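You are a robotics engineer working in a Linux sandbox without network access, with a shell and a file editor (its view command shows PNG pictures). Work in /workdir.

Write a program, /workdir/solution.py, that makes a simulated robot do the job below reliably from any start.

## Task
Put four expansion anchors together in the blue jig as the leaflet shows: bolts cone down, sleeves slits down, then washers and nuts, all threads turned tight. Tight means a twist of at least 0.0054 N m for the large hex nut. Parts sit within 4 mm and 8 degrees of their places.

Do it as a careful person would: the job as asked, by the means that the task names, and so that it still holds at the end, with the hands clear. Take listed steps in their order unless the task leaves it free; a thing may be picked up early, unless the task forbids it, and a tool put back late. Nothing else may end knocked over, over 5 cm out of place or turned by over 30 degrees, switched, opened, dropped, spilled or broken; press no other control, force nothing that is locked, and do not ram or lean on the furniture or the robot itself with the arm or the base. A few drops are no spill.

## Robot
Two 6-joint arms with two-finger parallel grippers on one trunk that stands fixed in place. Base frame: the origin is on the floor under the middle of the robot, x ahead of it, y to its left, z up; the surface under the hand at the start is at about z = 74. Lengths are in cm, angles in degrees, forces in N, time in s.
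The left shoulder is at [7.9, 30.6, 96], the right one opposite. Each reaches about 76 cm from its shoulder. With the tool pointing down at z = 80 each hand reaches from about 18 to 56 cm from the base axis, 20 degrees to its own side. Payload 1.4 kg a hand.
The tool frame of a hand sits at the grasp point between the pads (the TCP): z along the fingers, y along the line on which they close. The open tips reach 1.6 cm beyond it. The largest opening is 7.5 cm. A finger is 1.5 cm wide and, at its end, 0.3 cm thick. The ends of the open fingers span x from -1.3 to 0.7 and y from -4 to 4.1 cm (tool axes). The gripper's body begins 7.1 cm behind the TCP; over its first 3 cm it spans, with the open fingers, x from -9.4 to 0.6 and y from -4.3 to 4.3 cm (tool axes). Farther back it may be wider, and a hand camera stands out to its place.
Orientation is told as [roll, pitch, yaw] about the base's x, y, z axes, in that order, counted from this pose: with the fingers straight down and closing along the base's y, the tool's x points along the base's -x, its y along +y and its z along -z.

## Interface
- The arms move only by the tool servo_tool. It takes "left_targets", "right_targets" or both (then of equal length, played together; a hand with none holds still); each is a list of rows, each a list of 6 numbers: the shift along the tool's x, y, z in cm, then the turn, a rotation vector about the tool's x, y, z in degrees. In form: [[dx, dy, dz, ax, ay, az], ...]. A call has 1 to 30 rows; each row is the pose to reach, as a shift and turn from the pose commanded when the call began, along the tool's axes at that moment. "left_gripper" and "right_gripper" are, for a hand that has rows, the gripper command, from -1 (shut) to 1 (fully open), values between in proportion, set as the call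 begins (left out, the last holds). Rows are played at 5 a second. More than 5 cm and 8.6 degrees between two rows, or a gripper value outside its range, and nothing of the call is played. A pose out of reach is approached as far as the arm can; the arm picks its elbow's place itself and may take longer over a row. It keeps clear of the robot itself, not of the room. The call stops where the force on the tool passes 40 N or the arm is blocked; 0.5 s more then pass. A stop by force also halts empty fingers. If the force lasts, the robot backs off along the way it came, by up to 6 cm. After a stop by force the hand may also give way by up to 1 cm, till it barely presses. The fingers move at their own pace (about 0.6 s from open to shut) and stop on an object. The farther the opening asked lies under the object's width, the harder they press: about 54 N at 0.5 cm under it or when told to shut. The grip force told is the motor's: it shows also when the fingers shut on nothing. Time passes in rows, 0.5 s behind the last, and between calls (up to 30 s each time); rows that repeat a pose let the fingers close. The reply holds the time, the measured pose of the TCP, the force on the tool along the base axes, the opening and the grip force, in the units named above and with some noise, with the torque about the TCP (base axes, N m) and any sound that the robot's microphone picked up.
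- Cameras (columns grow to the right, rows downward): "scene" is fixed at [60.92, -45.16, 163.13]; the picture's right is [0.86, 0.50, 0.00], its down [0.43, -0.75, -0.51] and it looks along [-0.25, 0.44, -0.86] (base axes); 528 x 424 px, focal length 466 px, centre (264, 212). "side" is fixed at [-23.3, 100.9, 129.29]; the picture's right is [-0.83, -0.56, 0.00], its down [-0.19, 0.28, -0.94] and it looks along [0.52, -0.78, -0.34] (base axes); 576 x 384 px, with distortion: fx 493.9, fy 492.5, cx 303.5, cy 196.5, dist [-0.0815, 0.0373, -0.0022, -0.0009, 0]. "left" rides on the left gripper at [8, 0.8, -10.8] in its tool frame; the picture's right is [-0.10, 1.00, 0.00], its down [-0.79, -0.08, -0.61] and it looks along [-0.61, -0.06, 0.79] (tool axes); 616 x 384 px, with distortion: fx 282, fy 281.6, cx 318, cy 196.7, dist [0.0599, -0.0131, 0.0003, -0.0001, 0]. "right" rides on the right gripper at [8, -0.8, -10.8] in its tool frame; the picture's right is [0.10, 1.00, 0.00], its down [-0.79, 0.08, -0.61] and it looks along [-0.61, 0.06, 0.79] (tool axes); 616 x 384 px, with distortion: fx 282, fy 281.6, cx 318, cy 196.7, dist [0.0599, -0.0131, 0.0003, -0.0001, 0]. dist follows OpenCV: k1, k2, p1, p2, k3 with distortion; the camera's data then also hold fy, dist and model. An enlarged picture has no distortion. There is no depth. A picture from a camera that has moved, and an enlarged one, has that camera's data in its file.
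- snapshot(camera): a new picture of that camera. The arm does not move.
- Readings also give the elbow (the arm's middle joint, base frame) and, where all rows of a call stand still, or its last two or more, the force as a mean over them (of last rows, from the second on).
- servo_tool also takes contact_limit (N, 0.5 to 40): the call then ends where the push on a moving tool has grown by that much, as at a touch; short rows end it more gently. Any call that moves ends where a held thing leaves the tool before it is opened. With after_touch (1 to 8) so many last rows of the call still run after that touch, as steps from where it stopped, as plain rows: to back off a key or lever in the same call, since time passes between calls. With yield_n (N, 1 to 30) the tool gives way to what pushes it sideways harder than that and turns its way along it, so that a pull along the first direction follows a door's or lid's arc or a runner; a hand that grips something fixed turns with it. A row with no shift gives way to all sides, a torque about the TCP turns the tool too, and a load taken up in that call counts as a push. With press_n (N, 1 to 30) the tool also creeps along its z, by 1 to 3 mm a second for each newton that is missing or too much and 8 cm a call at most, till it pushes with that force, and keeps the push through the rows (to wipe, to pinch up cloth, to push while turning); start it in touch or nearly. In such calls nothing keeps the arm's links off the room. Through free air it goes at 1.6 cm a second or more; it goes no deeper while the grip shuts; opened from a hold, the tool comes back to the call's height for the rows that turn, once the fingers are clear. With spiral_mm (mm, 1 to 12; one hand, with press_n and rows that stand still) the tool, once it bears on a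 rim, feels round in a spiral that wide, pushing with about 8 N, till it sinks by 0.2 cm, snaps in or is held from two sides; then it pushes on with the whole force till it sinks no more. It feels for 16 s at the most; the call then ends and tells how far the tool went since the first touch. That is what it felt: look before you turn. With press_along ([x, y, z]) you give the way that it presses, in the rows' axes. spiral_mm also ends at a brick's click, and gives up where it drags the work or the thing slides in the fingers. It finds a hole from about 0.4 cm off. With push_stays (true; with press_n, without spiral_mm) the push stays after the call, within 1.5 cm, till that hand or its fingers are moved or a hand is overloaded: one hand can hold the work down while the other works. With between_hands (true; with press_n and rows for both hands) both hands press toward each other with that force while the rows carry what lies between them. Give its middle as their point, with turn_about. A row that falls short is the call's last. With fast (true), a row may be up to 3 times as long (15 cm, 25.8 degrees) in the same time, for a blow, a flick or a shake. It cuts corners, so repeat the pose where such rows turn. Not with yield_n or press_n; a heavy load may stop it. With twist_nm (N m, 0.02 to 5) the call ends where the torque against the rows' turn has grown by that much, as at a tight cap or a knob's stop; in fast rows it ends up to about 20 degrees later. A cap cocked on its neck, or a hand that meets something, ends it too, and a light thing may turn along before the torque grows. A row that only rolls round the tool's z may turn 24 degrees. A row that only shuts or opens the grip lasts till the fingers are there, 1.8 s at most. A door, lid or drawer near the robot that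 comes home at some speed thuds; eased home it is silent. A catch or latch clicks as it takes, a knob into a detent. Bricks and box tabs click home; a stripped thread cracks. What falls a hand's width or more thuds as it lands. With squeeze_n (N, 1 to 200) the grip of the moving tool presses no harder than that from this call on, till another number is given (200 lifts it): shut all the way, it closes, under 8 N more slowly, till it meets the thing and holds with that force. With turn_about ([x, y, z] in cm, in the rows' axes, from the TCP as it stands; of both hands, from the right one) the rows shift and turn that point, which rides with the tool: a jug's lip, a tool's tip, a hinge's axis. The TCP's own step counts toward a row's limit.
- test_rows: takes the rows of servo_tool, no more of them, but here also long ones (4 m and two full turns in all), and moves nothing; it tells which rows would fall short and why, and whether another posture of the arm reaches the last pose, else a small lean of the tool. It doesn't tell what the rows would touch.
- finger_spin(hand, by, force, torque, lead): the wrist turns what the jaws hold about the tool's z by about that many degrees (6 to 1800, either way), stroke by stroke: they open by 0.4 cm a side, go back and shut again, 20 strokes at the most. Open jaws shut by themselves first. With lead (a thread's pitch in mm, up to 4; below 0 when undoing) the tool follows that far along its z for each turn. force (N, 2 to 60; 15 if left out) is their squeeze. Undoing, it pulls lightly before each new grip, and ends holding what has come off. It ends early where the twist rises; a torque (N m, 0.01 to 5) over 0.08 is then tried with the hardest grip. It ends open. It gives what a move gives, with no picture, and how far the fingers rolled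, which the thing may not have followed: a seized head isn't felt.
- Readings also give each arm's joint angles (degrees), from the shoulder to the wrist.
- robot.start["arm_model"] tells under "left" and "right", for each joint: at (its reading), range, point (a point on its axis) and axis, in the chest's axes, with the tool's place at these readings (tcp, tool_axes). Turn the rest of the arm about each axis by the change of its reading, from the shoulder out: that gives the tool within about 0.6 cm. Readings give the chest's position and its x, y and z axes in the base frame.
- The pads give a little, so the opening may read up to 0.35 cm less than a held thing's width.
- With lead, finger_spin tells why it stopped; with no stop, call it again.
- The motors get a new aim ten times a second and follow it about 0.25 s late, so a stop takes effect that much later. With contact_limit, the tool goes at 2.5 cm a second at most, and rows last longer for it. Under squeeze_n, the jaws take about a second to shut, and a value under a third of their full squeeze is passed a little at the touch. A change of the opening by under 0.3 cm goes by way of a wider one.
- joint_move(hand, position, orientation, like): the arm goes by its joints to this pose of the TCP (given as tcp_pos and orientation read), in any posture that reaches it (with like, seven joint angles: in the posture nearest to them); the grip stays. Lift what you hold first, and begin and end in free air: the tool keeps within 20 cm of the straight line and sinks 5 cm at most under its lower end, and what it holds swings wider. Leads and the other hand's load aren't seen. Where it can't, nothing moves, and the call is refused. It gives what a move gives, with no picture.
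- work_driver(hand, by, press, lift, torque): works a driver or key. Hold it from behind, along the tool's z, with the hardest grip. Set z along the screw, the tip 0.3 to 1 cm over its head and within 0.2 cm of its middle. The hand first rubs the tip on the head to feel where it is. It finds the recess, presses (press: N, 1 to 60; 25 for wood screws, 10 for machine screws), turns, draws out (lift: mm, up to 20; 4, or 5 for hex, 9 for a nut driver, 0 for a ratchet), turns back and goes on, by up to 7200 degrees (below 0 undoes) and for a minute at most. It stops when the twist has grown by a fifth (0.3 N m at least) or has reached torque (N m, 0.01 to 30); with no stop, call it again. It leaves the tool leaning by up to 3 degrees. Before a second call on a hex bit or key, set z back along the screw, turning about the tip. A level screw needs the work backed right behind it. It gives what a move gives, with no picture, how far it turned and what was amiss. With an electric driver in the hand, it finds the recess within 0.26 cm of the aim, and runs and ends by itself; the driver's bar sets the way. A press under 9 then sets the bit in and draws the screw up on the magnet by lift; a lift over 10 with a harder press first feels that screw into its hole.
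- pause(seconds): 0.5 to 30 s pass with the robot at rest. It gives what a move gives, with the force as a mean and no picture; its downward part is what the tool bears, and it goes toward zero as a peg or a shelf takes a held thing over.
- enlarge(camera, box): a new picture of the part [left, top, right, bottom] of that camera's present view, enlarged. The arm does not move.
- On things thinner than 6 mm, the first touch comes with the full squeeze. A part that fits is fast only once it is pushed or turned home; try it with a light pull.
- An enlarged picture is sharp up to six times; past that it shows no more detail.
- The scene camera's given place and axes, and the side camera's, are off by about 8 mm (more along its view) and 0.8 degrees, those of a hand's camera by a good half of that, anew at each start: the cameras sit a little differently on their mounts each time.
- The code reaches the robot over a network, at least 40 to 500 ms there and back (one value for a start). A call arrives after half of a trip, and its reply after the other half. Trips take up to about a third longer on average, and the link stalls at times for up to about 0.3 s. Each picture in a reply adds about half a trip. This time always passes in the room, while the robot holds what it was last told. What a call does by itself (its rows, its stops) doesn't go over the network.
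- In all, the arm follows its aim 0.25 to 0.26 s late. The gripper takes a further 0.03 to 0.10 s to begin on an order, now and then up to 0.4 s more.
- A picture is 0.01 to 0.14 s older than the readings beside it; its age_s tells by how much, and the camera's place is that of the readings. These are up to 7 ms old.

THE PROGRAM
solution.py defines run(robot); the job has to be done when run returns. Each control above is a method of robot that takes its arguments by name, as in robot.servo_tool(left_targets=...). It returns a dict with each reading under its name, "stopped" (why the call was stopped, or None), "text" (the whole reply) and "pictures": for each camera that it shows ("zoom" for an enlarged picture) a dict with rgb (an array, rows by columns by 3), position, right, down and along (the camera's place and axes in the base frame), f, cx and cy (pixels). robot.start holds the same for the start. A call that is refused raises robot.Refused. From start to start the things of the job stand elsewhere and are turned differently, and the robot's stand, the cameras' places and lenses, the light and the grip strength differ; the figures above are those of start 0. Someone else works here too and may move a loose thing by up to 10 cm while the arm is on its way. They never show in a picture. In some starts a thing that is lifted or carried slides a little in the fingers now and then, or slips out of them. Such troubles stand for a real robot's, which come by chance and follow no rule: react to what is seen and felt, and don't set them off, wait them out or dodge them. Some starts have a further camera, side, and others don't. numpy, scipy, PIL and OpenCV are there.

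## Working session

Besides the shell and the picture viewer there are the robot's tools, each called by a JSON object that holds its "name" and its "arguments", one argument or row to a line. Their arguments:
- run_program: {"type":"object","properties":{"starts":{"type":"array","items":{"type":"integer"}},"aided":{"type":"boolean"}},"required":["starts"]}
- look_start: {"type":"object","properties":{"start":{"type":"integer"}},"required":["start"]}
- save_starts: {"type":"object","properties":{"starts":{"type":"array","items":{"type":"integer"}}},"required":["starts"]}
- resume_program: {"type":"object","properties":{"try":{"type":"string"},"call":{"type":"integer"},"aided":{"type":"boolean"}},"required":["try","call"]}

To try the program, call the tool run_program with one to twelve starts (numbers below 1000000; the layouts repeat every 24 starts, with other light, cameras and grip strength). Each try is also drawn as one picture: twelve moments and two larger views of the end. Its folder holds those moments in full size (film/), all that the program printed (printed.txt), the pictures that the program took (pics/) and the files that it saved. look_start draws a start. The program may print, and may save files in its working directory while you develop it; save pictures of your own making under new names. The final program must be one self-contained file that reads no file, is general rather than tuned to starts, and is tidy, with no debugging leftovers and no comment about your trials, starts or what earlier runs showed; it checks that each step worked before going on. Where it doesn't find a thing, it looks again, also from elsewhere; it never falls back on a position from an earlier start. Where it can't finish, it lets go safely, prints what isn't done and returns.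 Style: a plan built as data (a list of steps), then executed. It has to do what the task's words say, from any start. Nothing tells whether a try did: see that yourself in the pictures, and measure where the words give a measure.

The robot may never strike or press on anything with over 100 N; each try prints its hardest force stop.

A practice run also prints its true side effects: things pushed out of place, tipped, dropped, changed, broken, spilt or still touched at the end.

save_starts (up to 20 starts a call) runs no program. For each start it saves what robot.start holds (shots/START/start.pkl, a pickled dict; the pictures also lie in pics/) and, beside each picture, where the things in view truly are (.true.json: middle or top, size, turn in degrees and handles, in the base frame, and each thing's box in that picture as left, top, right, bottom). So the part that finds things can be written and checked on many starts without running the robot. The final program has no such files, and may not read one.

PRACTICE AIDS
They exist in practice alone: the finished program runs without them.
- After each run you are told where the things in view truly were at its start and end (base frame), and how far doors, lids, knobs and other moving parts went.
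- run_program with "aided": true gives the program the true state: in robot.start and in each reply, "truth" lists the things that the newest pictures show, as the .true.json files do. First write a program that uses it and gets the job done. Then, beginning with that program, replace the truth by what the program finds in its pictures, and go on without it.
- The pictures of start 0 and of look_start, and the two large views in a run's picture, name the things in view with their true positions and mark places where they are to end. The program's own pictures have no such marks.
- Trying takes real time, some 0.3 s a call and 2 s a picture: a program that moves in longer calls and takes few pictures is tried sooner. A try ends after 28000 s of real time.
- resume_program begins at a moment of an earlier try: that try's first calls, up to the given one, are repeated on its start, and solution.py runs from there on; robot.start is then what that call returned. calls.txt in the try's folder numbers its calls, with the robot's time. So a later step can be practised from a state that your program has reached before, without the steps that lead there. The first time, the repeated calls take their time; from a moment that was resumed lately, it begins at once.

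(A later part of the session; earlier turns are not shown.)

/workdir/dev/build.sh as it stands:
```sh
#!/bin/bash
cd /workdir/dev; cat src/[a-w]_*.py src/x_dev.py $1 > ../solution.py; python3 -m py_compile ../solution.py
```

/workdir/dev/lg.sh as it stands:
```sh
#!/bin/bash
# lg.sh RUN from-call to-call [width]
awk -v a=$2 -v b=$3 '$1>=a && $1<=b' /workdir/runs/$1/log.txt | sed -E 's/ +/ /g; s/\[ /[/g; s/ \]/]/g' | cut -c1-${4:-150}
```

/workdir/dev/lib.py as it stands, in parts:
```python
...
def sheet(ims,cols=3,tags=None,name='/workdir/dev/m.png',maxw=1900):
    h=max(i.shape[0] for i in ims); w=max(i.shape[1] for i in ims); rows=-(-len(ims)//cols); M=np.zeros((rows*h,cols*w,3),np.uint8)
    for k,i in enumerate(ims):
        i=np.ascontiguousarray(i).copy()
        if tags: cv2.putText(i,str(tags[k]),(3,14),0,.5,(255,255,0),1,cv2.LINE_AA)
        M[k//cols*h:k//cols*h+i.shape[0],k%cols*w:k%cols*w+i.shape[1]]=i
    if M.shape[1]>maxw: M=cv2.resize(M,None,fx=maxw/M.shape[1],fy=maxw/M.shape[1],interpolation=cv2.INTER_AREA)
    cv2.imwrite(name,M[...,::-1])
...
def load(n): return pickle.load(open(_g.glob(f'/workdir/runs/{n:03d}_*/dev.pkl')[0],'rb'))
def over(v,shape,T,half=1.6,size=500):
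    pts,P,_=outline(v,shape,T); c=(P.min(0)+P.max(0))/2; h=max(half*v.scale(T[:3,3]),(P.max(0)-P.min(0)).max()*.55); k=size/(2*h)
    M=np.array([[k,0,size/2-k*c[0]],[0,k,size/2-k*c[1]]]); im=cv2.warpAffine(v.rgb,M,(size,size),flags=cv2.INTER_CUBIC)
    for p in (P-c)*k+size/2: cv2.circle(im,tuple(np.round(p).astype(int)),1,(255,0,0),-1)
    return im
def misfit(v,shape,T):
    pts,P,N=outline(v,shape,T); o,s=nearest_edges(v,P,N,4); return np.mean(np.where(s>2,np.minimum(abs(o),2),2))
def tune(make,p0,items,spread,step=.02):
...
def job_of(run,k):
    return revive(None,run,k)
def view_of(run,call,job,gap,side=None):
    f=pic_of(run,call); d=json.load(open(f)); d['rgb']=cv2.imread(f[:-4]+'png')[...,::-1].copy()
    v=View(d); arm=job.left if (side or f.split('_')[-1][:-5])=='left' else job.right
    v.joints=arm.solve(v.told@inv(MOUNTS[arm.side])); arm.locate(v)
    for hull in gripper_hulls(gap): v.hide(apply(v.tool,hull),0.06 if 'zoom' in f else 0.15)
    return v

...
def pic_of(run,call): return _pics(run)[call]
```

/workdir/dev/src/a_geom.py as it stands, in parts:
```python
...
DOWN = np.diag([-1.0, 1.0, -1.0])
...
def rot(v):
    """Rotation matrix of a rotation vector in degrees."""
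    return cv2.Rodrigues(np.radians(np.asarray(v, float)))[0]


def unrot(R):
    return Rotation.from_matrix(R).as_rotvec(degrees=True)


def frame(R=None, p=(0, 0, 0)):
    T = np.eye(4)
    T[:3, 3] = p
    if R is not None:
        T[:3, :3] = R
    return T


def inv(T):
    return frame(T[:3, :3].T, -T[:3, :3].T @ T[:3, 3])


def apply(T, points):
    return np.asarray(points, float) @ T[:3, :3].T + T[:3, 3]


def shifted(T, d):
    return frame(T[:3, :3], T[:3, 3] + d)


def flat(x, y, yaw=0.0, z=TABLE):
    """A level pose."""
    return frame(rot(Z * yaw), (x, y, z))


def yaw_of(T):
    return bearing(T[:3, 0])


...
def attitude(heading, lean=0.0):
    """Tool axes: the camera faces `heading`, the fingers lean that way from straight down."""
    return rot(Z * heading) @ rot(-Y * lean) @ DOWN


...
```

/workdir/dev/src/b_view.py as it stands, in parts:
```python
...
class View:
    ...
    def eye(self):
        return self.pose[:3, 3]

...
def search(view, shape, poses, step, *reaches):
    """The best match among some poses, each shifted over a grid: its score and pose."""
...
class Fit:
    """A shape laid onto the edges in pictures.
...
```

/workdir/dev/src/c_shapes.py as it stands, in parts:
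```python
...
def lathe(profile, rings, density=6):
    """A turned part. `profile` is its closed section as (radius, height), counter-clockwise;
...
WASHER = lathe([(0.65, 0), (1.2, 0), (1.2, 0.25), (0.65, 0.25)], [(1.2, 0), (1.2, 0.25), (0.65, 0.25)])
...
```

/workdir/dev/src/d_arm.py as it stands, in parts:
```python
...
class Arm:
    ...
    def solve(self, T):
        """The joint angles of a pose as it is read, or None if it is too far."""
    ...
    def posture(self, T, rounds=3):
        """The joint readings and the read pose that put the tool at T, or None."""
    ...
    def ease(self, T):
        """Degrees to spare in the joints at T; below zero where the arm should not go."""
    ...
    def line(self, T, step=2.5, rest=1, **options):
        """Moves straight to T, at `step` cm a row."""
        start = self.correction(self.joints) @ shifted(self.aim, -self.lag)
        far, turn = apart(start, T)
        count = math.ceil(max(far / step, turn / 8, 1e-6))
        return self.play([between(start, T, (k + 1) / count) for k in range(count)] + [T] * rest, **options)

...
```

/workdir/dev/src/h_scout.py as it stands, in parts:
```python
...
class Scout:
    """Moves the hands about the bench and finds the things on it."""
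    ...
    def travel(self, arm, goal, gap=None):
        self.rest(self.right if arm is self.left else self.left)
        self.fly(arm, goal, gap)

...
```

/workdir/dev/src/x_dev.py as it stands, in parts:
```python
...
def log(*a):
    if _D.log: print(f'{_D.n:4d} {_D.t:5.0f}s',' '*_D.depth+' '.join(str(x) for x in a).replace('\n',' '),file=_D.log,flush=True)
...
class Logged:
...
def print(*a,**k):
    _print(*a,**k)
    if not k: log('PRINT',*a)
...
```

```bash
cd /workdir && ls runs/020_start2 | head -50 | tr '\n' ' '; sed -n 262,270p runs/020_start2/calls.txt | cut -c1-700; bash dev/lg.sh 020_start2 346 396 150 | grep  "settle\|lower\|line<put\|aim ->\|play\|slide_on"; bash dev/lg.sh 020_start1 224 318 150 | grep  "settle\|lower\|line<put\|aim ->\|play\|slide_on"
```

```text
calls.txt ck00.pkl ck01.pkl ck02.pkl ck03.pkl ck04.pkl ck05.pkl ck06.pkl ck07.pkl ck08.pkl ck09.pkl ck10.pkl ck11.pkl ck12.pkl ck13.pkl ck14.pkl ck15.pkl ck16.pkl ck17.pkl ck18.pkl ck19.pkl ck20.pkl ck21.pkl ck99.pkl film film.png fits log.txt pics printed.txt solution.py 262 513.1 s snapshot
263 513.6 s enlarge
264 515.4 s servo_tool
265 516.4 s servo_tool
266 517.3 s servo_tool
267 518.2 s servo_tool
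268 520.1 s servo_tool
269 521.9 s servo_tool
270 524.2 s servo_tool
 351 645s . settle x2 off [-0.09 0.02 -0.15] lag [-0.02 -0.19 -0.33]
 353 647s . settle x0 off [0.02 -0.1 -0.03] lag [-0.02 -0.19 -0.33]
 354 648s . settle x0 off [-0.01 -0.05 -0.08] lag [-0.02 -0.19 -0.33]
 359 657s aim -> ([25.29 7.63 89.89]h134l21, [25.3 -1.71 77.4]h-88l0)
 360 660s . line<put 4 to [25.29 7.63 90.29] off [-0.03 -0.02 -0.14] 0.6deg F [0.3 -0.3 -0.7] g1.52 
 363 662s . settle x3 off [-0.01 -0.01 0.06] lag [0.11 0.14 0.32]
 364 664s . line<lower 6 to [25.29 7.63 88.44] off [0.07 0.29 1.4] 0.5deg F [0.1 0.6 6.1] g1.52 
 364 664s lower -> 0.05
 364 664s slide_on -> False
 365 666s . line<put 5 to [25.29 7.63 91.39] off [-0.01 -0.1 -0.37] 1.0deg F [-1.6 -1.1 -1.8] g1.52 
 368 668s aim -> ([25.48 7.54 89.91]h134l21, [25.43 -1.8 77.42]h-88l0)
 369 671s . line<put 3 to [25.48 7.54 90.31] off [-0.07 -0.2 0.1] 0.5deg F [-0.7 0.3 -0.4] g1.52 
 373 674s . settle x4 off [0.01 0.05 -0.05] lag [-0.03 0.13 -0.05]
 374 676s . line<lower 6 to [25.48 7.54 88.46] off [0.06 0.28 1.33] 1.3deg F [-1.5 -1.5 5.3] g1.52 
 374 676s lower -> 0.12
 374 676s slide_on -> False
 375 678s . line<put 5 to [25.48 7.54 91.41] off [-0.13 -0.07 -0.38] 0.5deg F [-0.1 0.6 -0.1] g1.52 
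 378 680s aim -> ([25.51 7.52 89.9]h135l21, [25.47 -1.85 77.4]h-88l0)
 379 683s . line<put 4 to [25.66 7.52 90.3] off [-0.17 -0.02 0.26] 0.2deg F [-0.3 1.6 -0.6] g1.52 
 382 686s . settle x3 off [0. -0.04 -0.06] lag [0.19 0.09 -0.07]
 383 688s . line<lower 6 to [25.66 7.52 88.45] off [0.1 0.19 1.39] 1.1deg F [0.1 0.3 5.2] g1.52 
 383 688s lower -> 0.06
 383 688s slide_on -> False
 384 690s . line<put 5 to [25.66 7.52 91.4] off [0.07 -0.07 -0.52] 0.9deg F [0.3 -1. -0.8] g1.52 
 387 692s aim -> ([25.21 7.49 89.92]h120l21, [25.29 -1.77 77.4]h-88l-0)
 388 695s . line<put 4 to [25.06 7.49 90.32] off [0.01 -0.03 -0.09] 0.4deg F [0.3 -0.3 0.] g1.52 
 390 696s . settle x2 off [-0.05 0.03 -0.01] lag [0.06 0.08 0.15]
 391 698s . line<lower 6 to [25.06 7.49 88.47] off [0.02 0.08 0.42] 0.3deg F [-0.5 0. 0.1] g1.52 
 391 698s lower -> 1.03
 392 700s . line<slide_on 5 to [25.33 7.51 84.02] off [-0.09 0.03 0.32] 0.3deg F [-0.6 -0.6 -0.3] g1.52 
 393 702s . line<lower 6 to [25.33 7.51 82.09] off [-0.09 -0.02 0.35] 0.2deg F [-1.1 -0.8 0.2] g1.52 
 393 702s lower -> 7.48
 393 702s slide_on -> True
 229 440s . settle x1 off [-0.05 -0.02 -0.] lag [-0.04 -0.06 -0.32]
 231 442s . settle x0 off [-0. 0.02 -0.03] lag [-0.04 -0.06 -0.32]
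 232 443s . settle x0 off [-0.02 0.02 0.04] lag [-0.04 -0.06 -0.32]
 237 450s aim -> ([27.69 -13.03 89.96]h59l21, [27.86 -2.54 77.27]h-89l-0)
 238 452s . line<put 4 to [27.69 -13.03 90.36] off [-0.06 -0.07 0.08] 0.4deg F [-0.5 0. -0.1] g1.51 
 239 453s . settle x1 off [0.01 0.01 -0.02] lag [0.07 0.09 -0.06]
 240 455s . line<lower 6 to [27.69 -13.03 88.51] off [0.02 0.05 0.05] 0.4deg F [0.4 0.2 -0.4] g1.51 
 240 455s lower -> 1.40
 241 456s . line<slide_on 5 to [27.69 -13.05 84.06] off [-0.07 0.09 -0.02] 0.5deg F [1.2 0.9 0.4] g1.51 
 242 458s . line<lower 6 to [27.69 -13.05 82.13] off [-0.12 0.02 -0.03] 0.6deg F [0. -0.6 0.6] g1.51 
 242 458s lower -> 7.86
 242 458s slide_on -> True
 249 470s . settle x1 off [-0.03 -0.02 0.05] lag [0.02 -0.05 -0.27]
 251 472s . settle x0 off [0.07 -0.02 0.06] lag [0.02 -0.05 -0.27]
 253 474s . settle x1 off [0.1 -0.01 0.03] lag [-0.07 -0.01 -0.29]
 258 481s aim -> ([27.75 -6.31 89.81]h59l21, [27.99 -2.48 77.27]h-89l-0)
 259 483s . line<put 4 to [27.75 -6.31 90.21] off [-0.02 0.02 0.06] 0.2deg F [-0.2 -0.4 -0.2] g1.47 
 259 483s . settle x0 off [-0.04 0.01 0.06] lag [0. 0. 0.]
 260 485s . line<lower 6 to [27.75 -6.31 88.36] off [-0.03 0.02 0.17] 0.2deg F [-0.3 -0.3 -0.5] g1.47 
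 260 485s lower -> 1.28
 261 487s . line<slide_on 5 to [27.69 -6.4 83.91] off [0.02 0.03 0.17] 0.2deg F [-0.2 0.5 -1.] g1.47 
 262 488s . line<lower 6 to [27.69 -6.4 81.98] off [-0.06 0.03 0.13] 0.4deg F [-0.9 -0.6 -0.7] g1.47 
 262 488s lower -> 7.70
 262 488s slide_on -> True
 269 500s . settle x1 off [-0.02 -0.01 -0.07] lag [0.01 -0.06 -0.26]
 271 502s . settle x0 off [0.03 0.07 0.14] lag [0.01 -0.06 -0.26]
 272 503s . settle x0 off [0.01 0.05 0.1] lag [0.01 -0.06 -0.26]
 277 510s aim -> ([27.8 0.26 89.87]h59l21, [28.1 -2.44 77.29]h-89l0)
 278 512s . line<put 4 to [27.8 0.26 90.27] off [-0.1 -0.02 0.16] 0.4deg F [-0.3 -0.4 -0.5] g1.48 
 281 514s . settle x3 off [-0.02 0.04 -0.04] lag [0.2 0.06 0.11]
 282 516s . line<lower 6 to [27.8 0.26 88.42] off [0.67 0.91 1.55] 2.8deg F [0.8 0.3 6.3] g1.48 
 282 516s lower -> -0.10
 282 516s slide_on -> False
 283 518s . line<put 5 to [27.8 0.26 91.37] off [0.18 0.03 -0.18] 0.3deg F [0.5 1.1 -0.8] g1.48 
 286 520s aim -> ([27.76 0.2 89.85]h59l21, [28.09 -2.48 77.26]h-89l0)
 287 522s . line<put 4 to [27.76 0.2 90.25] off [-0.08 0.01 0.13] 0.2deg F [0.1 1.3 -0.5] g1.48 
 289 524s . settle x2 off [0.02 -0.03 -0.03] lag [0.14 -0.04 -0.13]
 290 526s . line<lower 6 to [27.76 0.2 88.4] off [0.03 -0.03 -0.03] 0.2deg F [0. 0.5 -0.3] g1.48 
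 290 526s lower -> 1.48
 291 527s . line<slide_on 5 to [27.69 0.24 83.95] off [0.07 -0.06 -0.] 0.2deg F [0.2 0.6 -0.2] g1.48 
 292 529s . line<lower 6 to [27.69 0.24 82.02] off [-0.01 -0.05 0.04] 0.4deg F [0.1 -0.5 0.1] g1.48 
 292 529s lower -> 7.79
 292 529s slide_on -> True
 301 548s . settle x2 off [-0.1 0.08 -0.25] lag [-0.03 0.19 -0.15]
 304 550s . settle x1 off [0.04 -0.04 0.06] lag [-0.05 0.22 -0.37]
 305 551s . settle x0 off [-0. 0.03 0.02] lag [-0.05 0.22 -0.37]
 310 558s aim -> ([28.13 8.08 90.1]h-106l21, [27.98 -2.52 77.48]h-89l-0)
 311 560s . line<put 3 to [28.13 8.08 90.5] off [0. -0.09 0.09] 0.4deg F [0.8 -0.4 0.2] g1.50 
 312 561s . settle x1 off [0.03 -0.02 -0.02] lag [-0. 0.05 -0.07]
 313 563s . line<lower 6 to [28.13 8.08 88.65] off [0.03 -0.05 0.04] 0.4deg F [0.1 -0.3 0.4] g1.50 
 313 563s lower -> 1.41
 314 565s . line<slide_on 5 to [28.08 8.16 84.2] off [0.04 -0.06 0.12] 0.5deg F [0.3 -1.1 0.] g1.50 
 315 566s . line<lower 6 to [28.08 8.16 82.27] off [0.07 -0.05 0.05] 0.3deg F [0.8 -0.9 0.7] g1.50 
 315 566s lower -> 7.78
 315 566s slide_on -> True
```

```bash
cd /workdir && cat > dev/t23.py <<'P'
exec(open('/workdir/dev/lib.py').read())
ims=[]
for run,call in (('020_start2',471),('020_start2',479),('020_start2',504),('020_start1',331),('020_start1',342),('020_start2',497)):
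    f=pic_of(run,call); im=cv2.imread(f[:-4]+'png')[...,::-1]
    y0={471:150,479:120,504:130,331:150,342:150,497:70}[call]
    ims.append(cv2.resize(im[y0:y0+220,170:460],None,fx=2.1,fy=2.1,interpolation=cv2.INTER_CUBIC))
sheet(ims,3)
P
python3 dev/t23.py
```

```text
(no output)
```

View /workdir/dev/m.png

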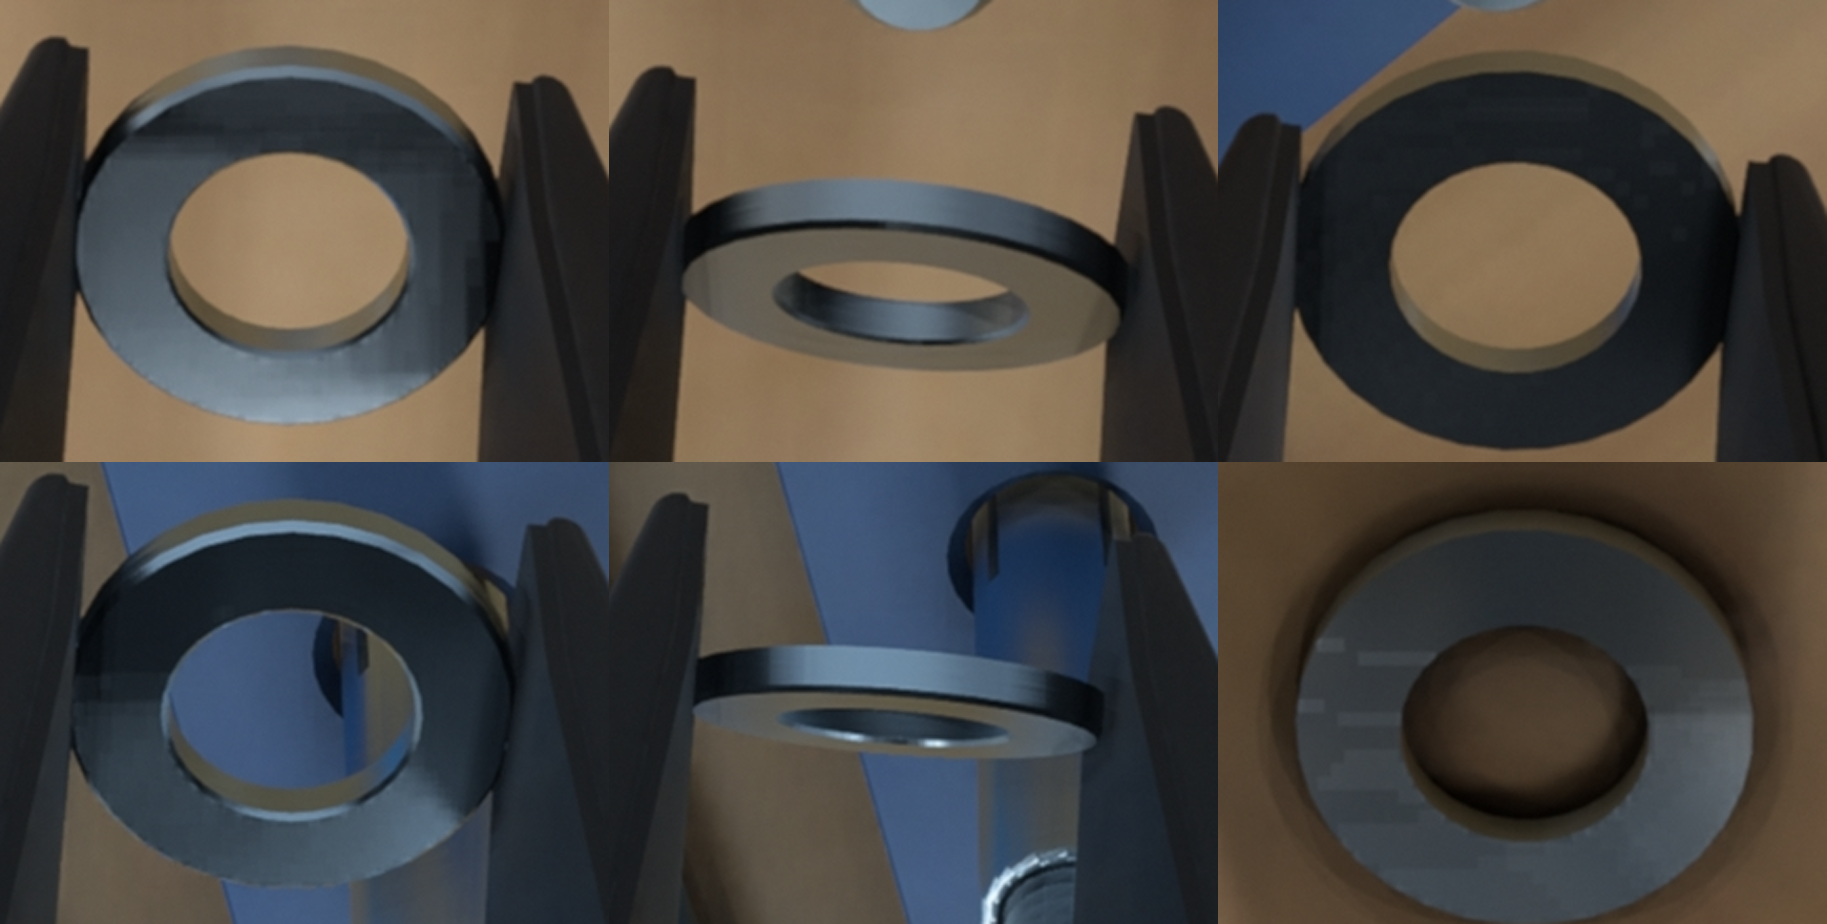

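```bash
cd /workdir && grep -n "feel<aim" runs/020_start2/log.txt | awk '$2>=396 && $2<=510' | sed -E 's/ +/ /g' | cut -c1-100; cat > dev/t24.py <<'P'
exec(open('/workdir/dev/lib.py').read())
import re
def items_of(run,k,lo,hi,pat='feel<aim'):
    job=job_of(run,k); out={}
    for l in open(f'/workdir/runs/{run}/log.txt'):
        w=l.split()
        if lo<=int(w[0])<=hi and pat in l:
            p=np.array(re.search(r'at \[(.*?)\]',l).group(1).split(),float); out[int(w[0])]=(p,float(l.split('tilt')[1].split()[0]))
    return [(c,view_of(run,c,job,2.32,'right'),p,t) for c,(p,t) in out.items()]
its=items_of('020_start2',10,396,471)+items_of('020_start1',10,331,333)
def make(a,b,c,d): return lathe([(0.65,0),(1.2,0),(1.2,.25-b),(1.2-a,.25),(.65+c,.25),(.65,.25-d)],[(1.2,0),(1.2,.25-b),(1.2-a,.25),(.65+c,.25),(.65,.25-d),(.65,0)])
if __name__=='__main__':
    sh=make(.06,.06,.04,.04); items=[]
    for c,v,p,t in its:
        f=Fit(v,sh,flat(*p[:2],0,p[2]),[3,3,0,.3,.3,.3]); items.append((v,f.pose)); print(c,f.score,(inv(v.tool)@f.pose)[:3,3],apply(inv(v.tool),p))
    p,c,Ts=tune(make,[.06,.06,.04,.04],items,[3,3,0,.3,.3,.3],.01); print(p*100,c)
    for (v,_),T in zip(items,Ts): print((inv(v.tool)@T)[:3,3],unrot((inv(v.tool)@T)[:3,:3]@DOWN@rot(-Z*yaw_of(inv(v.tool)@T@frame(DOWN)))))
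    sheet([over(v,make(*p),T,1.4,450) for (v,_),T in zip(items,Ts)][:6],3)
P
python3 dev/t24.py
```

```text
594: 409 728s fit#141 feel<aim 0.69 n61 at [ 25.86 -11.41 86.85] yaw -15 tilt 0.4 s0.45
595: 409 728s fit#142 feel<aim 0.66 n61 at [ 25.85 -11.43 86.89] yaw -15 tilt 0.7 s0.43
628: 432 764s fit#149 feel<aim 0.67 n61 at [25.57 -4.73 87.35] yaw -15 tilt 0.3 s0.44
629: 432 764s fit#150 feel<aim 0.67 n61 at [25.52 -4.85 87.56] yaw -15 tilt 2.9 s0.49
633: 434 766s fit#152 feel<aim 0.70 n61 at [25.38 -5.11 86.78] yaw -15 tilt 0.4 s0.49
634: 434 766s fit#153 feel<aim 0.70 n61 at [25.38 -5.11 86.78] yaw -15 tilt 0.4 s0.48
667: 453 797s fit#160 feel<aim 0.64 n61 at [25.42 1.76 86.89] yaw -15 tilt 0.4 s0.51
668: 453 797s fit#161 feel<aim 0.62 n61 at [25.39 1.72 86.98] yaw -15 tilt 0.9 s0.51
701: 471 829s fit#168 feel<aim 0.72 n61 at [24.96 8.4 86.89] yaw 15 tilt 0.8 s0.48
702: 471 829s fit#169 feel<aim 0.70 n61 at [24.96 8.46 86.81] yaw 15 tilt 0.1 s0.47
714: 479 840s fit#172 feel<aim 0.18 n61 at [25.18 8.1 86.72] yaw 15 tilt 0.3 s0.10
715: 479 840s fit#173 feel<aim 0.77 n64 at [25.15 8.78 85.91] yaw 13 tilt 32.4 s0.33
720: 482 845s fit#176 feel<aim 0.83 n64 at [25.16 7.93 86.56] yaw 60 tilt 1.0 s0.41
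758: 504 884s fit#184 feel<aim 1.00 n63 at [25.37 7.72 86.64] yaw -105 tilt 0.3 s0.57
409 0.905511811023622 [-0.41 -0.01  1.03] [-0.47 -0.01  1.15]
432 0.8661417322834646 [-0.49 -0.    0.98] [-0.46 -0.    0.96]
434 0.8650793650793651 [-0.53 -0.    1.03] [-0.59  0.03  1.16]
453 0.8492063492063492 [-0.43 -0.01  0.94] [-0.49 -0.    1.04]
471 0.90625 [-0.34 -0.01  1.16] [-0.42 -0.01  1.31]
331 0.937007874015748 [-0.37 -0.    1.08] [-0.24  0.01  0.94]
333 0.8968253968253969 [-0.32 -0.01  1.01] [-0.24  0.01  0.92]
[4.25 5.5  4.25 2.  ] 0.6184564908808027
[-0.4  -0.    1.02] [-0.8   0.32  0.  ]
[-0.54  0.    1.06] [-1.27  0.05  0.01]
[-0.53 -0.    1.04] [-1.25  0.24  0.  ]
[-0.43 -0.01  0.94] [0.79 0.11 0.  ]
[-0.34 -0.01  1.16] [ 0.83 -0.14 -0.  ]
[-0.44  0.01  1.17] [0.14 0.23 0.  ]
[-0.44  0.01  1.18] [-0.09  0.14 -0.  ]
```

View /workdir/dev/m.png

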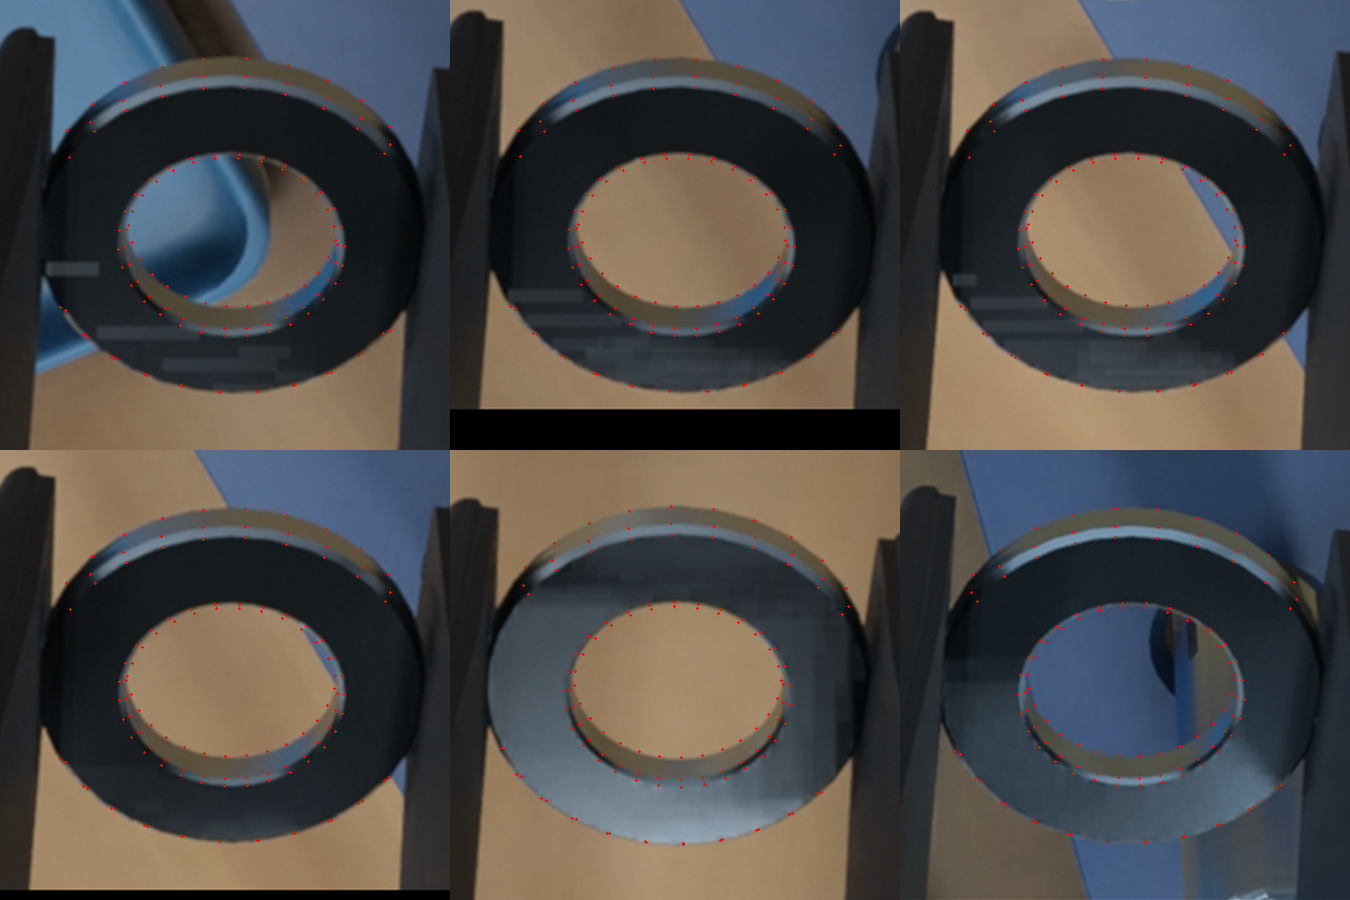

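```bash
cd /workdir && cat > dev/t25.py <<'P'
__name__='x'
exec(open('/workdir/dev/t24.py').read())
def make(a,c,bore,ext=0): 
    pr=[(bore,0),(1.2,0),(1.2,.25-a),(1.2-a,.25),(bore+c,.25),(bore,.25-c)]
    return lathe(pr,pr)
for par in ((.05,.05,.65),(.05,.04,.65),(.05,.04,.66),(.05,.05,.66),(.05,.03,.66),(.05,.04,.67),(.06,.04,.66),(.05,.05,.655)):
    sh=make(*par); fs=[Fit(v,sh,flat(*p[:2],0,p[2]),[2.5,2.5,0,.2,.2,.2],(7,5,4,3,2,2)) for c,v,p,t in its]
    print(par,round(np.mean([misfit(v,sh,f.pose) for (c,v,p,t),f in zip(its,fs)]),3),round(np.mean([f.score for f in fs]),2),np.array([(inv(v.tool)@f.pose)[0,3] for (c,v,p,t),f in zip(its,fs)]))
fl=items_of('020_start2',10,504,504)
for name,sh in (('up',make(.05,.04,.66)),('plain',WASHER)):
    for c,v,p,t in fl+its[:3]:
        f=Fit(v,sh,flat(*p[:2],0,p[2]),[2.5,2.5,0,.2,.2,.2],(7,5,4,3,2,2)); print(name,c,round(f.score,2),(inv(v.tool)@f.pose)[:3,3])
P
python3 dev/t25.py
```

```text
(0.05, 0.05, 0.65) 0.825 0.91 [-0.44 -0.52 -0.57 -0.48 -0.37 -0.34 -0.28]
(0.05, 0.04, 0.65) 0.734 0.89 [-0.43 -0.5  -0.55 -0.46 -0.37 -0.35 -0.3 ]
(0.05, 0.04, 0.66) 0.651 0.91 [-0.44 -0.53 -0.57 -0.47 -0.38 -0.35 -0.3 ]
(0.05, 0.05, 0.66) 0.809 0.9 [-0.44 -0.51 -0.57 -0.47 -0.37 -0.32 -0.27]
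(0.05, 0.03, 0.66) 0.603 0.91 [-0.43 -0.5  -0.55 -0.45 -0.37 -0.36 -0.32]
(0.05, 0.04, 0.67) 0.763 0.9 [-0.45 -0.52 -0.59 -0.48 -0.41 -0.33 -0.27]
(0.06, 0.04, 0.66) 0.781 0.9 [-0.44 -0.52 -0.57 -0.47 -0.38 -0.33 -0.28]
(0.05, 0.05, 0.655) 0.808 0.9 [-0.44 -0.52 -0.58 -0.47 -0.37 -0.33 -0.28]
up 504 0.74 [-0.21 -0.01  1.67]
up 409 0.92 [-0.44 -0.01  1.07]
up 432 0.9 [-0.53 -0.    1.04]
up 434 0.87 [-0.57 -0.    1.1 ]
plain 504 0.98 [-0.25 -0.    1.77]
plain 409 0.61 [-0.48 -0.01  1.16]
plain 432 0.68 [-0.48  0.02  1.02]
plain 434 0.57 [-0.6  -0.01  1.17]
```

```bash
cd /workdir && cat > dev/exp8.py <<'P'
def run(robot):
    job=Scout(Logged(robot)); rng=np.random.default_rng(1); data=[]
    def go(arm,T,step,tag):
        arm.line(T,step); data.append((arm.side,tag,arm.solve(arm.aim),arm.solve(arm.told),arm.joints,T,arm.tool))
    def slant(arm,T,m):
        q=arm.posture(T)[0]; J=np.array([arm.posture(shifted(T,0.1*e))[0]-q for e in np.eye(3)]).T[:3]*10
        dq=J@Z; dq=np.where(dq<0,-1,1)*np.maximum(abs(dq),m); u=np.linalg.solve(J,dq); return u/u[2]
    P=np.array([-0.3,0,1.5])
    for arm in job.arms[::-1]:
        for y,h,lean in ((-12,75,0),(-5,135,20),(8,134,20),(8,-45,0),(1,60,20)) if arm.side=='right' else ((-5,-30,0),(8,-30,0),(1,-100,10)):
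            T=frame(attitude(h,lean),(26,y,90))
            if arm.ease(T)<0: print('skip',y,h); continue
            job.travel(arm,shifted(T,3*Z),1.5)
            for alg,m in (('A',0),('B',0.45),('C',0.8)):
                for rep in range(2):
                    arm.lag=np.zeros(3); go(arm,shifted(T,3*Z+np.r_[rng.normal(0,.35,2),0]),1.0,'hover')
                    u=slant(arm,T,m) if m else Z; res=[]
                    for hgt in (2.2,1.4,0.8,0.35,0.0):
                        G=shifted(T,u*hgt); go(arm,G,0.45,alg); miss=apply(G,P)-apply(arm.tool,P); res.append(-miss)
                        if hgt: arm.lag=arm.lag+0.9*miss
                    G=shifted(T,-0.4*Z); go(arm,G,0.4,alg); res.append(apply(arm.tool,P)-apply(G,P))
                    print(arm.side[0],y,h,alg,u[:2],'|',*[np.round(r*100).astype(int) for r in (res[0],res[3],res[4],res[5])])
    pickle.dump(data,open('dev.pkl','wb'))
P
bash dev/build.sh exp8.py
```

```text
(no output)
```

{"name": "run_program", "arguments": {
  "starts": [2],
  "aided": true
}}

```text
start 2: the program ran to its end; ended at 519 s after 347 calls; force stops 0; side effects: none; picture: runs/021_start2/film.png
truly, at the start (base frame, cm): blue anchor jig middle [42.1, 12.0, 75.7], turned 94.0 degrees; large cone bolt middle [34.8, 43.5, 76.0], turned -1.0 degrees; long slit sleeve middle [46.8, -6.1, 77.7], turned -90.0 degrees; large washer middle [40.8, -6.1, 75.4], turned -90.0 degrees; large cone bolt middle [39.3, 43.4, 76.0], turned 179.0 degrees; long slit sleeve middle [46.8, -10.7, 77.7], turned -70.0 degrees; large washer middle [40.8, -10.7, 75.4], turned -90.0 degrees; large cone bolt middle [43.6, 43.3, 76.0], turned -1.0 degrees; long slit sleeve middle [46.8, -15.3, 77.7], turned -50.0 degrees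; large washer middle [40.8, -15.3, 75.4], turned -90.0 degrees; large cone bolt middle [48.0, 43.2, 76.0], turned -1.0 degrees; long slit sleeve middle [46.8, -19.9, 77.7], turned -30.0 degrees; large washer middle [40.8, -19.9, 75.4], turned -90.0 degrees; large hex nut middle [30.7, 2.1, 74.5], turned -22.0 degrees; large hex nut middle [52.1, -14.9, 74.5], turned 168.0 degrees; large hex nut middle [29.5, -8.1, 74.5], turned -94.0 degrees
truly, at the end (base frame, cm): blue anchor jig middle [42.1, 12.0, 75.7], turned 94.0 degrees; large cone bolt middle [34.8, 43.5, 76.0], turned -1.0 degrees; long slit sleeve middle [46.8, -6.1, 77.7], turned -90.0 degrees; large washer middle [40.8, -6.1, 75.4], turned -90.0 degrees; large cone bolt middle [39.3, 43.4, 76.0], turned 179.0 degrees; long slit sleeve middle [46.8, -10.7, 77.7], turned -70.0 degrees; large washer middle [40.8, -10.7, 75.4], turned -90.0 degrees; large cone bolt middle [43.6, 43.3, 76.0], turned -1.0 degrees; long slit sleeve middle [46.8, -15.3, 77.7], turned -50.0 degrees; large washer middle [40.8, -15.3, 75.4], turned -90.0 degrees; large cone bolt middle [48.0, 43.2, 76.0], turned -1.0 degrees; long slit sleeve middle [46.8, -19.9, 77.7], turned -30.0 degrees; large washer middle [40.8, -19.9, 75.4], turned -90.0 degrees; large hex nut middle [30.7, 2.1, 74.5], turned -22.0 degrees; large hex nut middle [52.1, -14.9, 74.5], turned 168.0 degrees; large hex nut middle [29.5, -8.1, 74.5], turned -94.0 degrees
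0.] | [-19  -3   8] [ 9 -9 -4] [11  3 13] [-2 -4 12]
r 8 134 A [0. 0.] | [1 1 5] [-2 10  4] [ -2  -3 -14] [ -8 -11 -15]
r 8 134 B [-0.28  0.14] | [  3   2 -27] [-6 -1  3] [  3 -10  11] [ 2 -4 14]
r 8 134 B [-0.28  0.14] | [-13  -2 -26] [ 0 -3 11] [ 4  2 -1] [ 1 -4  2]
r 8 134 C [-0.43  0.14] | [ -3  -4 -26] [-1 -6  2] [-1  0 -6] [-2  2 -1]
r 8 134 C [-0.43  0.14] | [ -9   8 -30] [ -2 -10   4] [0 2 2] [ 6  3 -6]
r 8 -45 A [0. 0.] | [ -8 -17   1] [-1  3  8] [-1 -6  6] [ 1 -2 13]
r 8 -45 A [0. 0.] | [  2   0 -16] [ -6  -7 -10] [-2  1 18] [-2  6 27]
r 8 -45 B [-0.27  0.15] | [ 1  2 18] [-5  0 -8] [ 0 -5  4] [-2 -6 -3]
r 8 -45 B [-0.27  0.15] | [ 5  2 22] [ 6  3 -1] [ 4  0 12] [6 3 3]
r 8 -45 C [-0.43  0.16] | [  9 -10 -27] [9 2 3] [ 0 -2 -4] [ 3  5 -3]
r 8 -45 C [-0.43  0.16] | [  3  -9 -22] [6 6 5] [ 2  4 -2] [-1  3  1]
r 1 60 A [0. 0.] | [ 8 -2 -6] [-1  4  6] [-8 -1  2] [ 1 10  0]
r 1 60 A [0. 0.] | [ 6 -1  9] [ 1 -3  4] [-3 -5  1] [ -4   2 -13]
r 1 60 B [-0.23  0.15] | [10 -2 -3] [-4 -3  9] [ -5 -11  -4] [ 6  1 -3]
r 1 60 B [-0.23  0.15] | [ 0  2 16] [-1  5  2] [-2 -1  5] [ 4 -1 -2]
r 1 60 C [-0.41  0.21] | [  6  -5 -16] [-1 -3 -2] [ -3   4 -12] [-3  6 -8]
r 1 60 C [-0.41  0.21] | [ 7 -4 13] [-1  0  1] [ 4  1 -1] [4 6 3]
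l -5 -30 A [0. 0.] | [ 5 -6 15] [ 3 -3 31] [  1 -19  12] [11 -8  1]
l -5 -30 A [0. 0.] | [-10  -6 -20] [ 0 -1 16] [ 2  3 -1] [-1  3  0]
l -5 -30 B [-0.28 -0.11] | [  1  10 -20] [-4  3 -8] [ 2 -1  4] [ 10 -11  21]
l -5 -30 B [-0.28 -0.11] | [15 12 -1] [-12  -4  -8] [4 3 7] [ 2  3 12]
l -5 -30 C [-0.43 -0.13] | [ 0 -2  4] [ 5 -8 14] [4 3 1] [ 4  3 -3]
l -5 -30 C [-0.43 -0.13] | [  6  13 -17] [ 9  5 -2] [-8  8 -1] [ -4   6 -15]
l 8 -30 A [0. 0.] | [  3 -10  15] [ 4  0 12] [ 3 -5  1] [ 3 -5  5]
l 8 -30 A [0. 0.] | [10  7 26] [  2 -10   2] [-6  3 -8] [ 1  0 -6]
l 8 -30 B [-0.19 -0.19] | [ -1  13 -10] [ 8 -1 -2] [-4  0  0] [-6  9  0]
l 8 -30 B [-0.19 -0.19] | [-3  1  7] [-3 -5 -2] [-1  5  1] [-1  5 -5]
l 8 -30 C [-0.34 -0.26] | [11  6 -6] [ 14 -10   2] [-2 11 -7] [2 7 8]
l 8 -30 C [-0.34 -0.26] | [10 10  7] [  1 -11   1] [16  0  2] [3 4 7]
l 1 -100 A [0. 0.] | [16  1 27] [ 5 -9  2] [-8 -2  4] [-4  5  0]
l 1 -100 A [0. 0.] | [-2 -6 35] [  4   1 -12] [-3 -6  2] [ 0 -7 -1]
l 1 -100 B [-0.23 -0.16] | [ 5 -4  2] [1 5 1] [-2  1 -3] [ 6 -3 -2]
l 1 -100 B [-0.23 -0.16] | [ -8  17 -18] [-7  5 -1] [ 7  0 -5] [ 5 -2  3]
l 1 -100 C [-0.4  -0.19] | [ 9 -3 -3] [-7  2 -6] [ 4 -2 -5] [ 6 -4  4]
l 1 -100 C [-0.4  -0.19] | [  4   3 -11] [1 1 5] [ 2  5 -8] [7 0 1]
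```

```bash
cd /workdir && cat > dev/t26.py <<'P'
import pickle,numpy as np
np.set_printoptions(suppress=True,precision=2,linewidth=170)
d=pickle.load(open('/workdir/runs/021_start2/dev.pkl','rb'))
for k in range(43,43+42):
    s,tag,c,q,j,T,tool=d[k]; p=d[k-1]
    print(tag[0],'dc',c-p[2],'dq',q-p[3],'q-c',q-c)
P
python3 dev/t26.py
```

```text
A dc [-0.28  0.81  0.88 -1.59 -0.01 -0.3 ] dq [-0.23  0.27  0.66 -1.34  0.03 -0.17] q-c [ 0.04 -0.52  0.1   0.06  0.02 -0.02]
A dc [-0.03  0.56  1.67 -2.22 -0.   -0.03] dq [ 0.05  0.87  1.39 -2.18 -0.01  0.01] q-c [ 0.11 -0.21 -0.18  0.1   0.02  0.02]
A dc [-0.07  0.14  1.2  -1.31 -0.   -0.07] dq [-0.05  0.17  1.23 -1.37 -0.   -0.06] q-c [ 0.13 -0.18 -0.15  0.04  0.02  0.03]
A dc [-0.02  0.22  0.73 -0.94 -0.   -0.02] dq [-0.17  0.1   0.81 -0.82 -0.01 -0.29] q-c [-0.02 -0.3  -0.07  0.16  0.01 -0.23]
A dc [ 0.13  0.33  0.47 -0.85  0.    0.14] dq [ 0.07  0.32  0.29 -0.75  0.01  0.11] q-c [-0.09 -0.3  -0.25  0.26  0.02 -0.26]
A dc [ 0.    0.26  0.63 -0.89  0.    0.  ] dq [ 0.06  0.35  0.71 -0.98 -0.    0.03] q-c [-0.02 -0.21 -0.16  0.18  0.01 -0.23]
h dc [ 0.46 -1.78 -6.22  7.83  0.01  0.49] dq [ 0.27 -1.35 -5.72  7.43 -0.02  0.32] q-c [-0.22  0.23  0.33 -0.23 -0.02 -0.41]
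A dc [-0.48  0.28  1.52 -1.62 -0.01 -0.51] dq [-0.21  0.09  1.04 -1.24  0.01 -0.26] q-c [ 0.05  0.04 -0.14  0.16 -0.   -0.16]
A dc [-0.04  0.38  1.49 -1.85 -0.   -0.05] dq [-0.05 -0.04  1.77 -2.    0.02 -0.05] q-c [ 0.05 -0.38  0.14  0.01  0.01 -0.16]
A dc [ 0.01  0.46  1.06 -1.52  0.    0.01] dq [-0.02  0.51  0.97 -1.41 -0.    0.05] q-c [ 0.02 -0.33  0.06  0.12  0.01 -0.12]
A dc [ 0.02  0.3   0.74 -1.04  0.    0.02] dq [ 0.03  0.4   0.53 -1.01  0.   -0.04] q-c [ 0.03 -0.23 -0.15  0.16  0.01 -0.18]
A dc [-0.    0.06  0.84 -0.9  -0.   -0.  ] dq [ 0.03  0.03  1.   -0.87 -0.01  0.06] q-c [ 0.06 -0.26  0.01  0.2   0.   -0.12]
A dc [ 0.    0.26  0.63 -0.89  0.    0.  ] dq [-0.07  0.13  0.7  -0.98  0.01 -0.11] q-c [-0.02 -0.39  0.07  0.11  0.01 -0.23]
h dc [-0.12 -1.93 -6.05  8.02 -0.   -0.13] dq [ 0.02 -1.41 -5.68  7.66  0.07  0.02] q-c [ 0.13  0.13  0.44 -0.25  0.08 -0.08]
B dc [ 1.13  0.47  1.29 -2.17  0.03  1.2 ] dq [ 0.83  0.04  0.94 -1.85 -0.04  0.89] q-c [-0.17 -0.3   0.09  0.07  0.01 -0.39]
B dc [-0.2   0.45  1.57 -1.95 -0.01 -0.21] dq [-0.07  0.43  1.44 -1.88  0.    0.04] q-c [-0.04 -0.32 -0.05  0.14  0.02 -0.14]
B dc [-0.37  0.33  1.17 -1.37 -0.01 -0.4 ] dq [-0.18  0.21  1.38 -1.42 -0.01 -0.23] q-c [ 0.16 -0.44  0.16  0.08  0.01  0.03]
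B dc [-0.39  0.45  0.47 -0.78 -0.01 -0.41] dq [-0.43  0.43  0.53 -0.81 -0.01 -0.46] q-c [ 0.12 -0.46  0.22  0.05  0.01 -0.02]
B dc [-0.14  0.25  0.48 -0.68 -0.   -0.15] dq [-0.21  0.32  0.3  -0.72  0.   -0.26] q-c [ 0.05 -0.39  0.04  0.01  0.02 -0.12]
B dc [ 0.    0.26  0.63 -0.89  0.    0.  ] dq [ 0.    0.23  0.78 -0.91 -0.01 -0.03] q-c [ 0.05 -0.42  0.2  -0.01  0.01 -0.16]
h dc [ 0.38 -2.63 -5.1   7.6   0.01  0.4 ] dq [ 0.19 -2.34 -4.36  7.13  0.07  0.12] q-c [-0.14 -0.12  0.94 -0.48  0.08 -0.43]
B dc [ 0.73  0.9   0.78 -1.94  0.02  0.77] dq [ 0.7   0.59  0.05 -1.5  -0.04  0.86] q-c [-0.16 -0.43  0.22 -0.04  0.02 -0.35]
B dc [-0.2   0.47  1.56 -1.96 -0.01 -0.21] dq [-0.09  0.53  1.37 -1.79 -0.01 -0.03] q-c [-0.06 -0.37  0.02  0.13  0.02 -0.17]
B dc [-0.35  0.35  1.13 -1.35 -0.01 -0.37] dq [-0.1   0.16  1.03 -1.26  0.   -0.07] q-c [ 0.2  -0.57 -0.08  0.23  0.03  0.14]
B dc [-0.44  0.36  0.94 -1.14 -0.01 -0.46] dq [-0.67  0.64  1.15 -1.34 -0.03 -0.78] q-c [-0.03 -0.29  0.13  0.03  0.01 -0.18]
B dc [ 0.02  0.13  0.2  -0.34  0.    0.02] dq [ 0.15  0.2   0.02 -0.41  0.01  0.02] q-c [ 0.1  -0.22 -0.05 -0.05  0.02 -0.17]
B dc [ 0.    0.26  0.63 -0.89  0.    0.  ] dq [-0.06  0.09  0.67 -0.78  0.    0.05] q-c [ 0.05 -0.39 -0.01  0.07  0.02 -0.12]
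h dc [-0.14 -2.06 -5.73  7.84 -0.   -0.15] dq [-0.06 -1.69 -5.41  7.8   0.06 -0.11] q-c [ 0.13 -0.02  0.32  0.02  0.08 -0.08]
C dc [ 1.74  0.25  1.55 -2.44  0.05  1.85] dq [ 1.46 -0.13  1.4  -2.47 -0.01  1.59] q-c [-0.15 -0.4   0.16 -0.02  0.02 -0.34]
C dc [-0.43  0.53  1.52 -1.89 -0.01 -0.46] dq [-0.12  0.59  1.64 -2.19 -0.   -0.13] q-c [ 0.16 -0.34  0.29 -0.32  0.03 -0.01]
C dc [-0.71  0.33  0.85 -0.93 -0.02 -0.75] dq [-0.8   0.17  0.83 -0.71 -0.03 -0.85] q-c [ 0.07 -0.51  0.26 -0.09  0.02 -0.1 ]
C dc [-0.28  0.46  0.7  -1.05 -0.01 -0.3 ] dq [-0.19  0.56  0.66 -1.08 -0.01 -0.13] q-c [ 0.16 -0.41  0.23 -0.13  0.02  0.06]
C dc [-0.33  0.24  0.47 -0.59 -0.01 -0.36] dq [-0.47  0.54  0.12 -0.49 -0.01 -0.5 ] q-c [ 0.02 -0.11 -0.11 -0.03  0.01 -0.08]
C dc [ 0.    0.26  0.63 -0.89  0.    0.  ] dq [ 0.01  0.13  0.86 -0.89 -0.01 -0.03] q-c [ 0.03 -0.24  0.12 -0.02  0.01 -0.11]
h dc [-0.05 -0.71 -7.36  8.09 -0.   -0.05] dq [-0.07 -0.48 -6.68  7.62  0.07 -0.23] q-c [ 0.   -0.01  0.79 -0.49  0.08 -0.28]
C dc [ 1.8  -1.11  3.2  -2.74  0.05  1.92] dq [ 1.66 -0.96  2.7  -2.39 -0.06  1.87] q-c [-0.14  0.14  0.29 -0.13 -0.03 -0.33]
C dc [-0.47  0.51  0.83 -1.17 -0.01 -0.5 ] dq [-0.15 -0.03  0.72 -1.23  0.05 -0.05] q-c [ 0.17 -0.39  0.18 -0.2   0.03  0.11]
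C dc [-0.69  0.39  1.59 -1.73 -0.02 -0.73] dq [-0.78  0.47  1.37 -1.52 -0.03 -0.93] q-c [ 0.08 -0.31 -0.04  0.01  0.02 -0.09]
C dc [-0.28  0.25  0.92 -1.07 -0.01 -0.3 ] dq [-0.25  0.37  0.86 -0.97 -0.02 -0.24] q-c [ 0.11 -0.19 -0.1   0.11  0.01 -0.03]
C dc [-0.28  0.29  0.41 -0.6  -0.01 -0.3 ] dq [-0.32  0.24  0.42 -0.65 -0.   -0.31] q-c [ 0.07 -0.24 -0.09  0.06  0.02 -0.03]
C dc [ 0.    0.26  0.63 -0.89  0.    0.  ] dq [ 0.03  0.25  0.72 -0.98  0.    0.03] q-c [ 0.09 -0.25 -0.   -0.02  0.02 -0.01]
h dc [ 12.47  18.2  -33.43  10.44   0.86  14.26] dq [ 12.2   18.91 -33.41  10.42   0.61  13.97] q-c [-0.17  0.46  0.02 -0.05 -0.23 -0.3 ]
```

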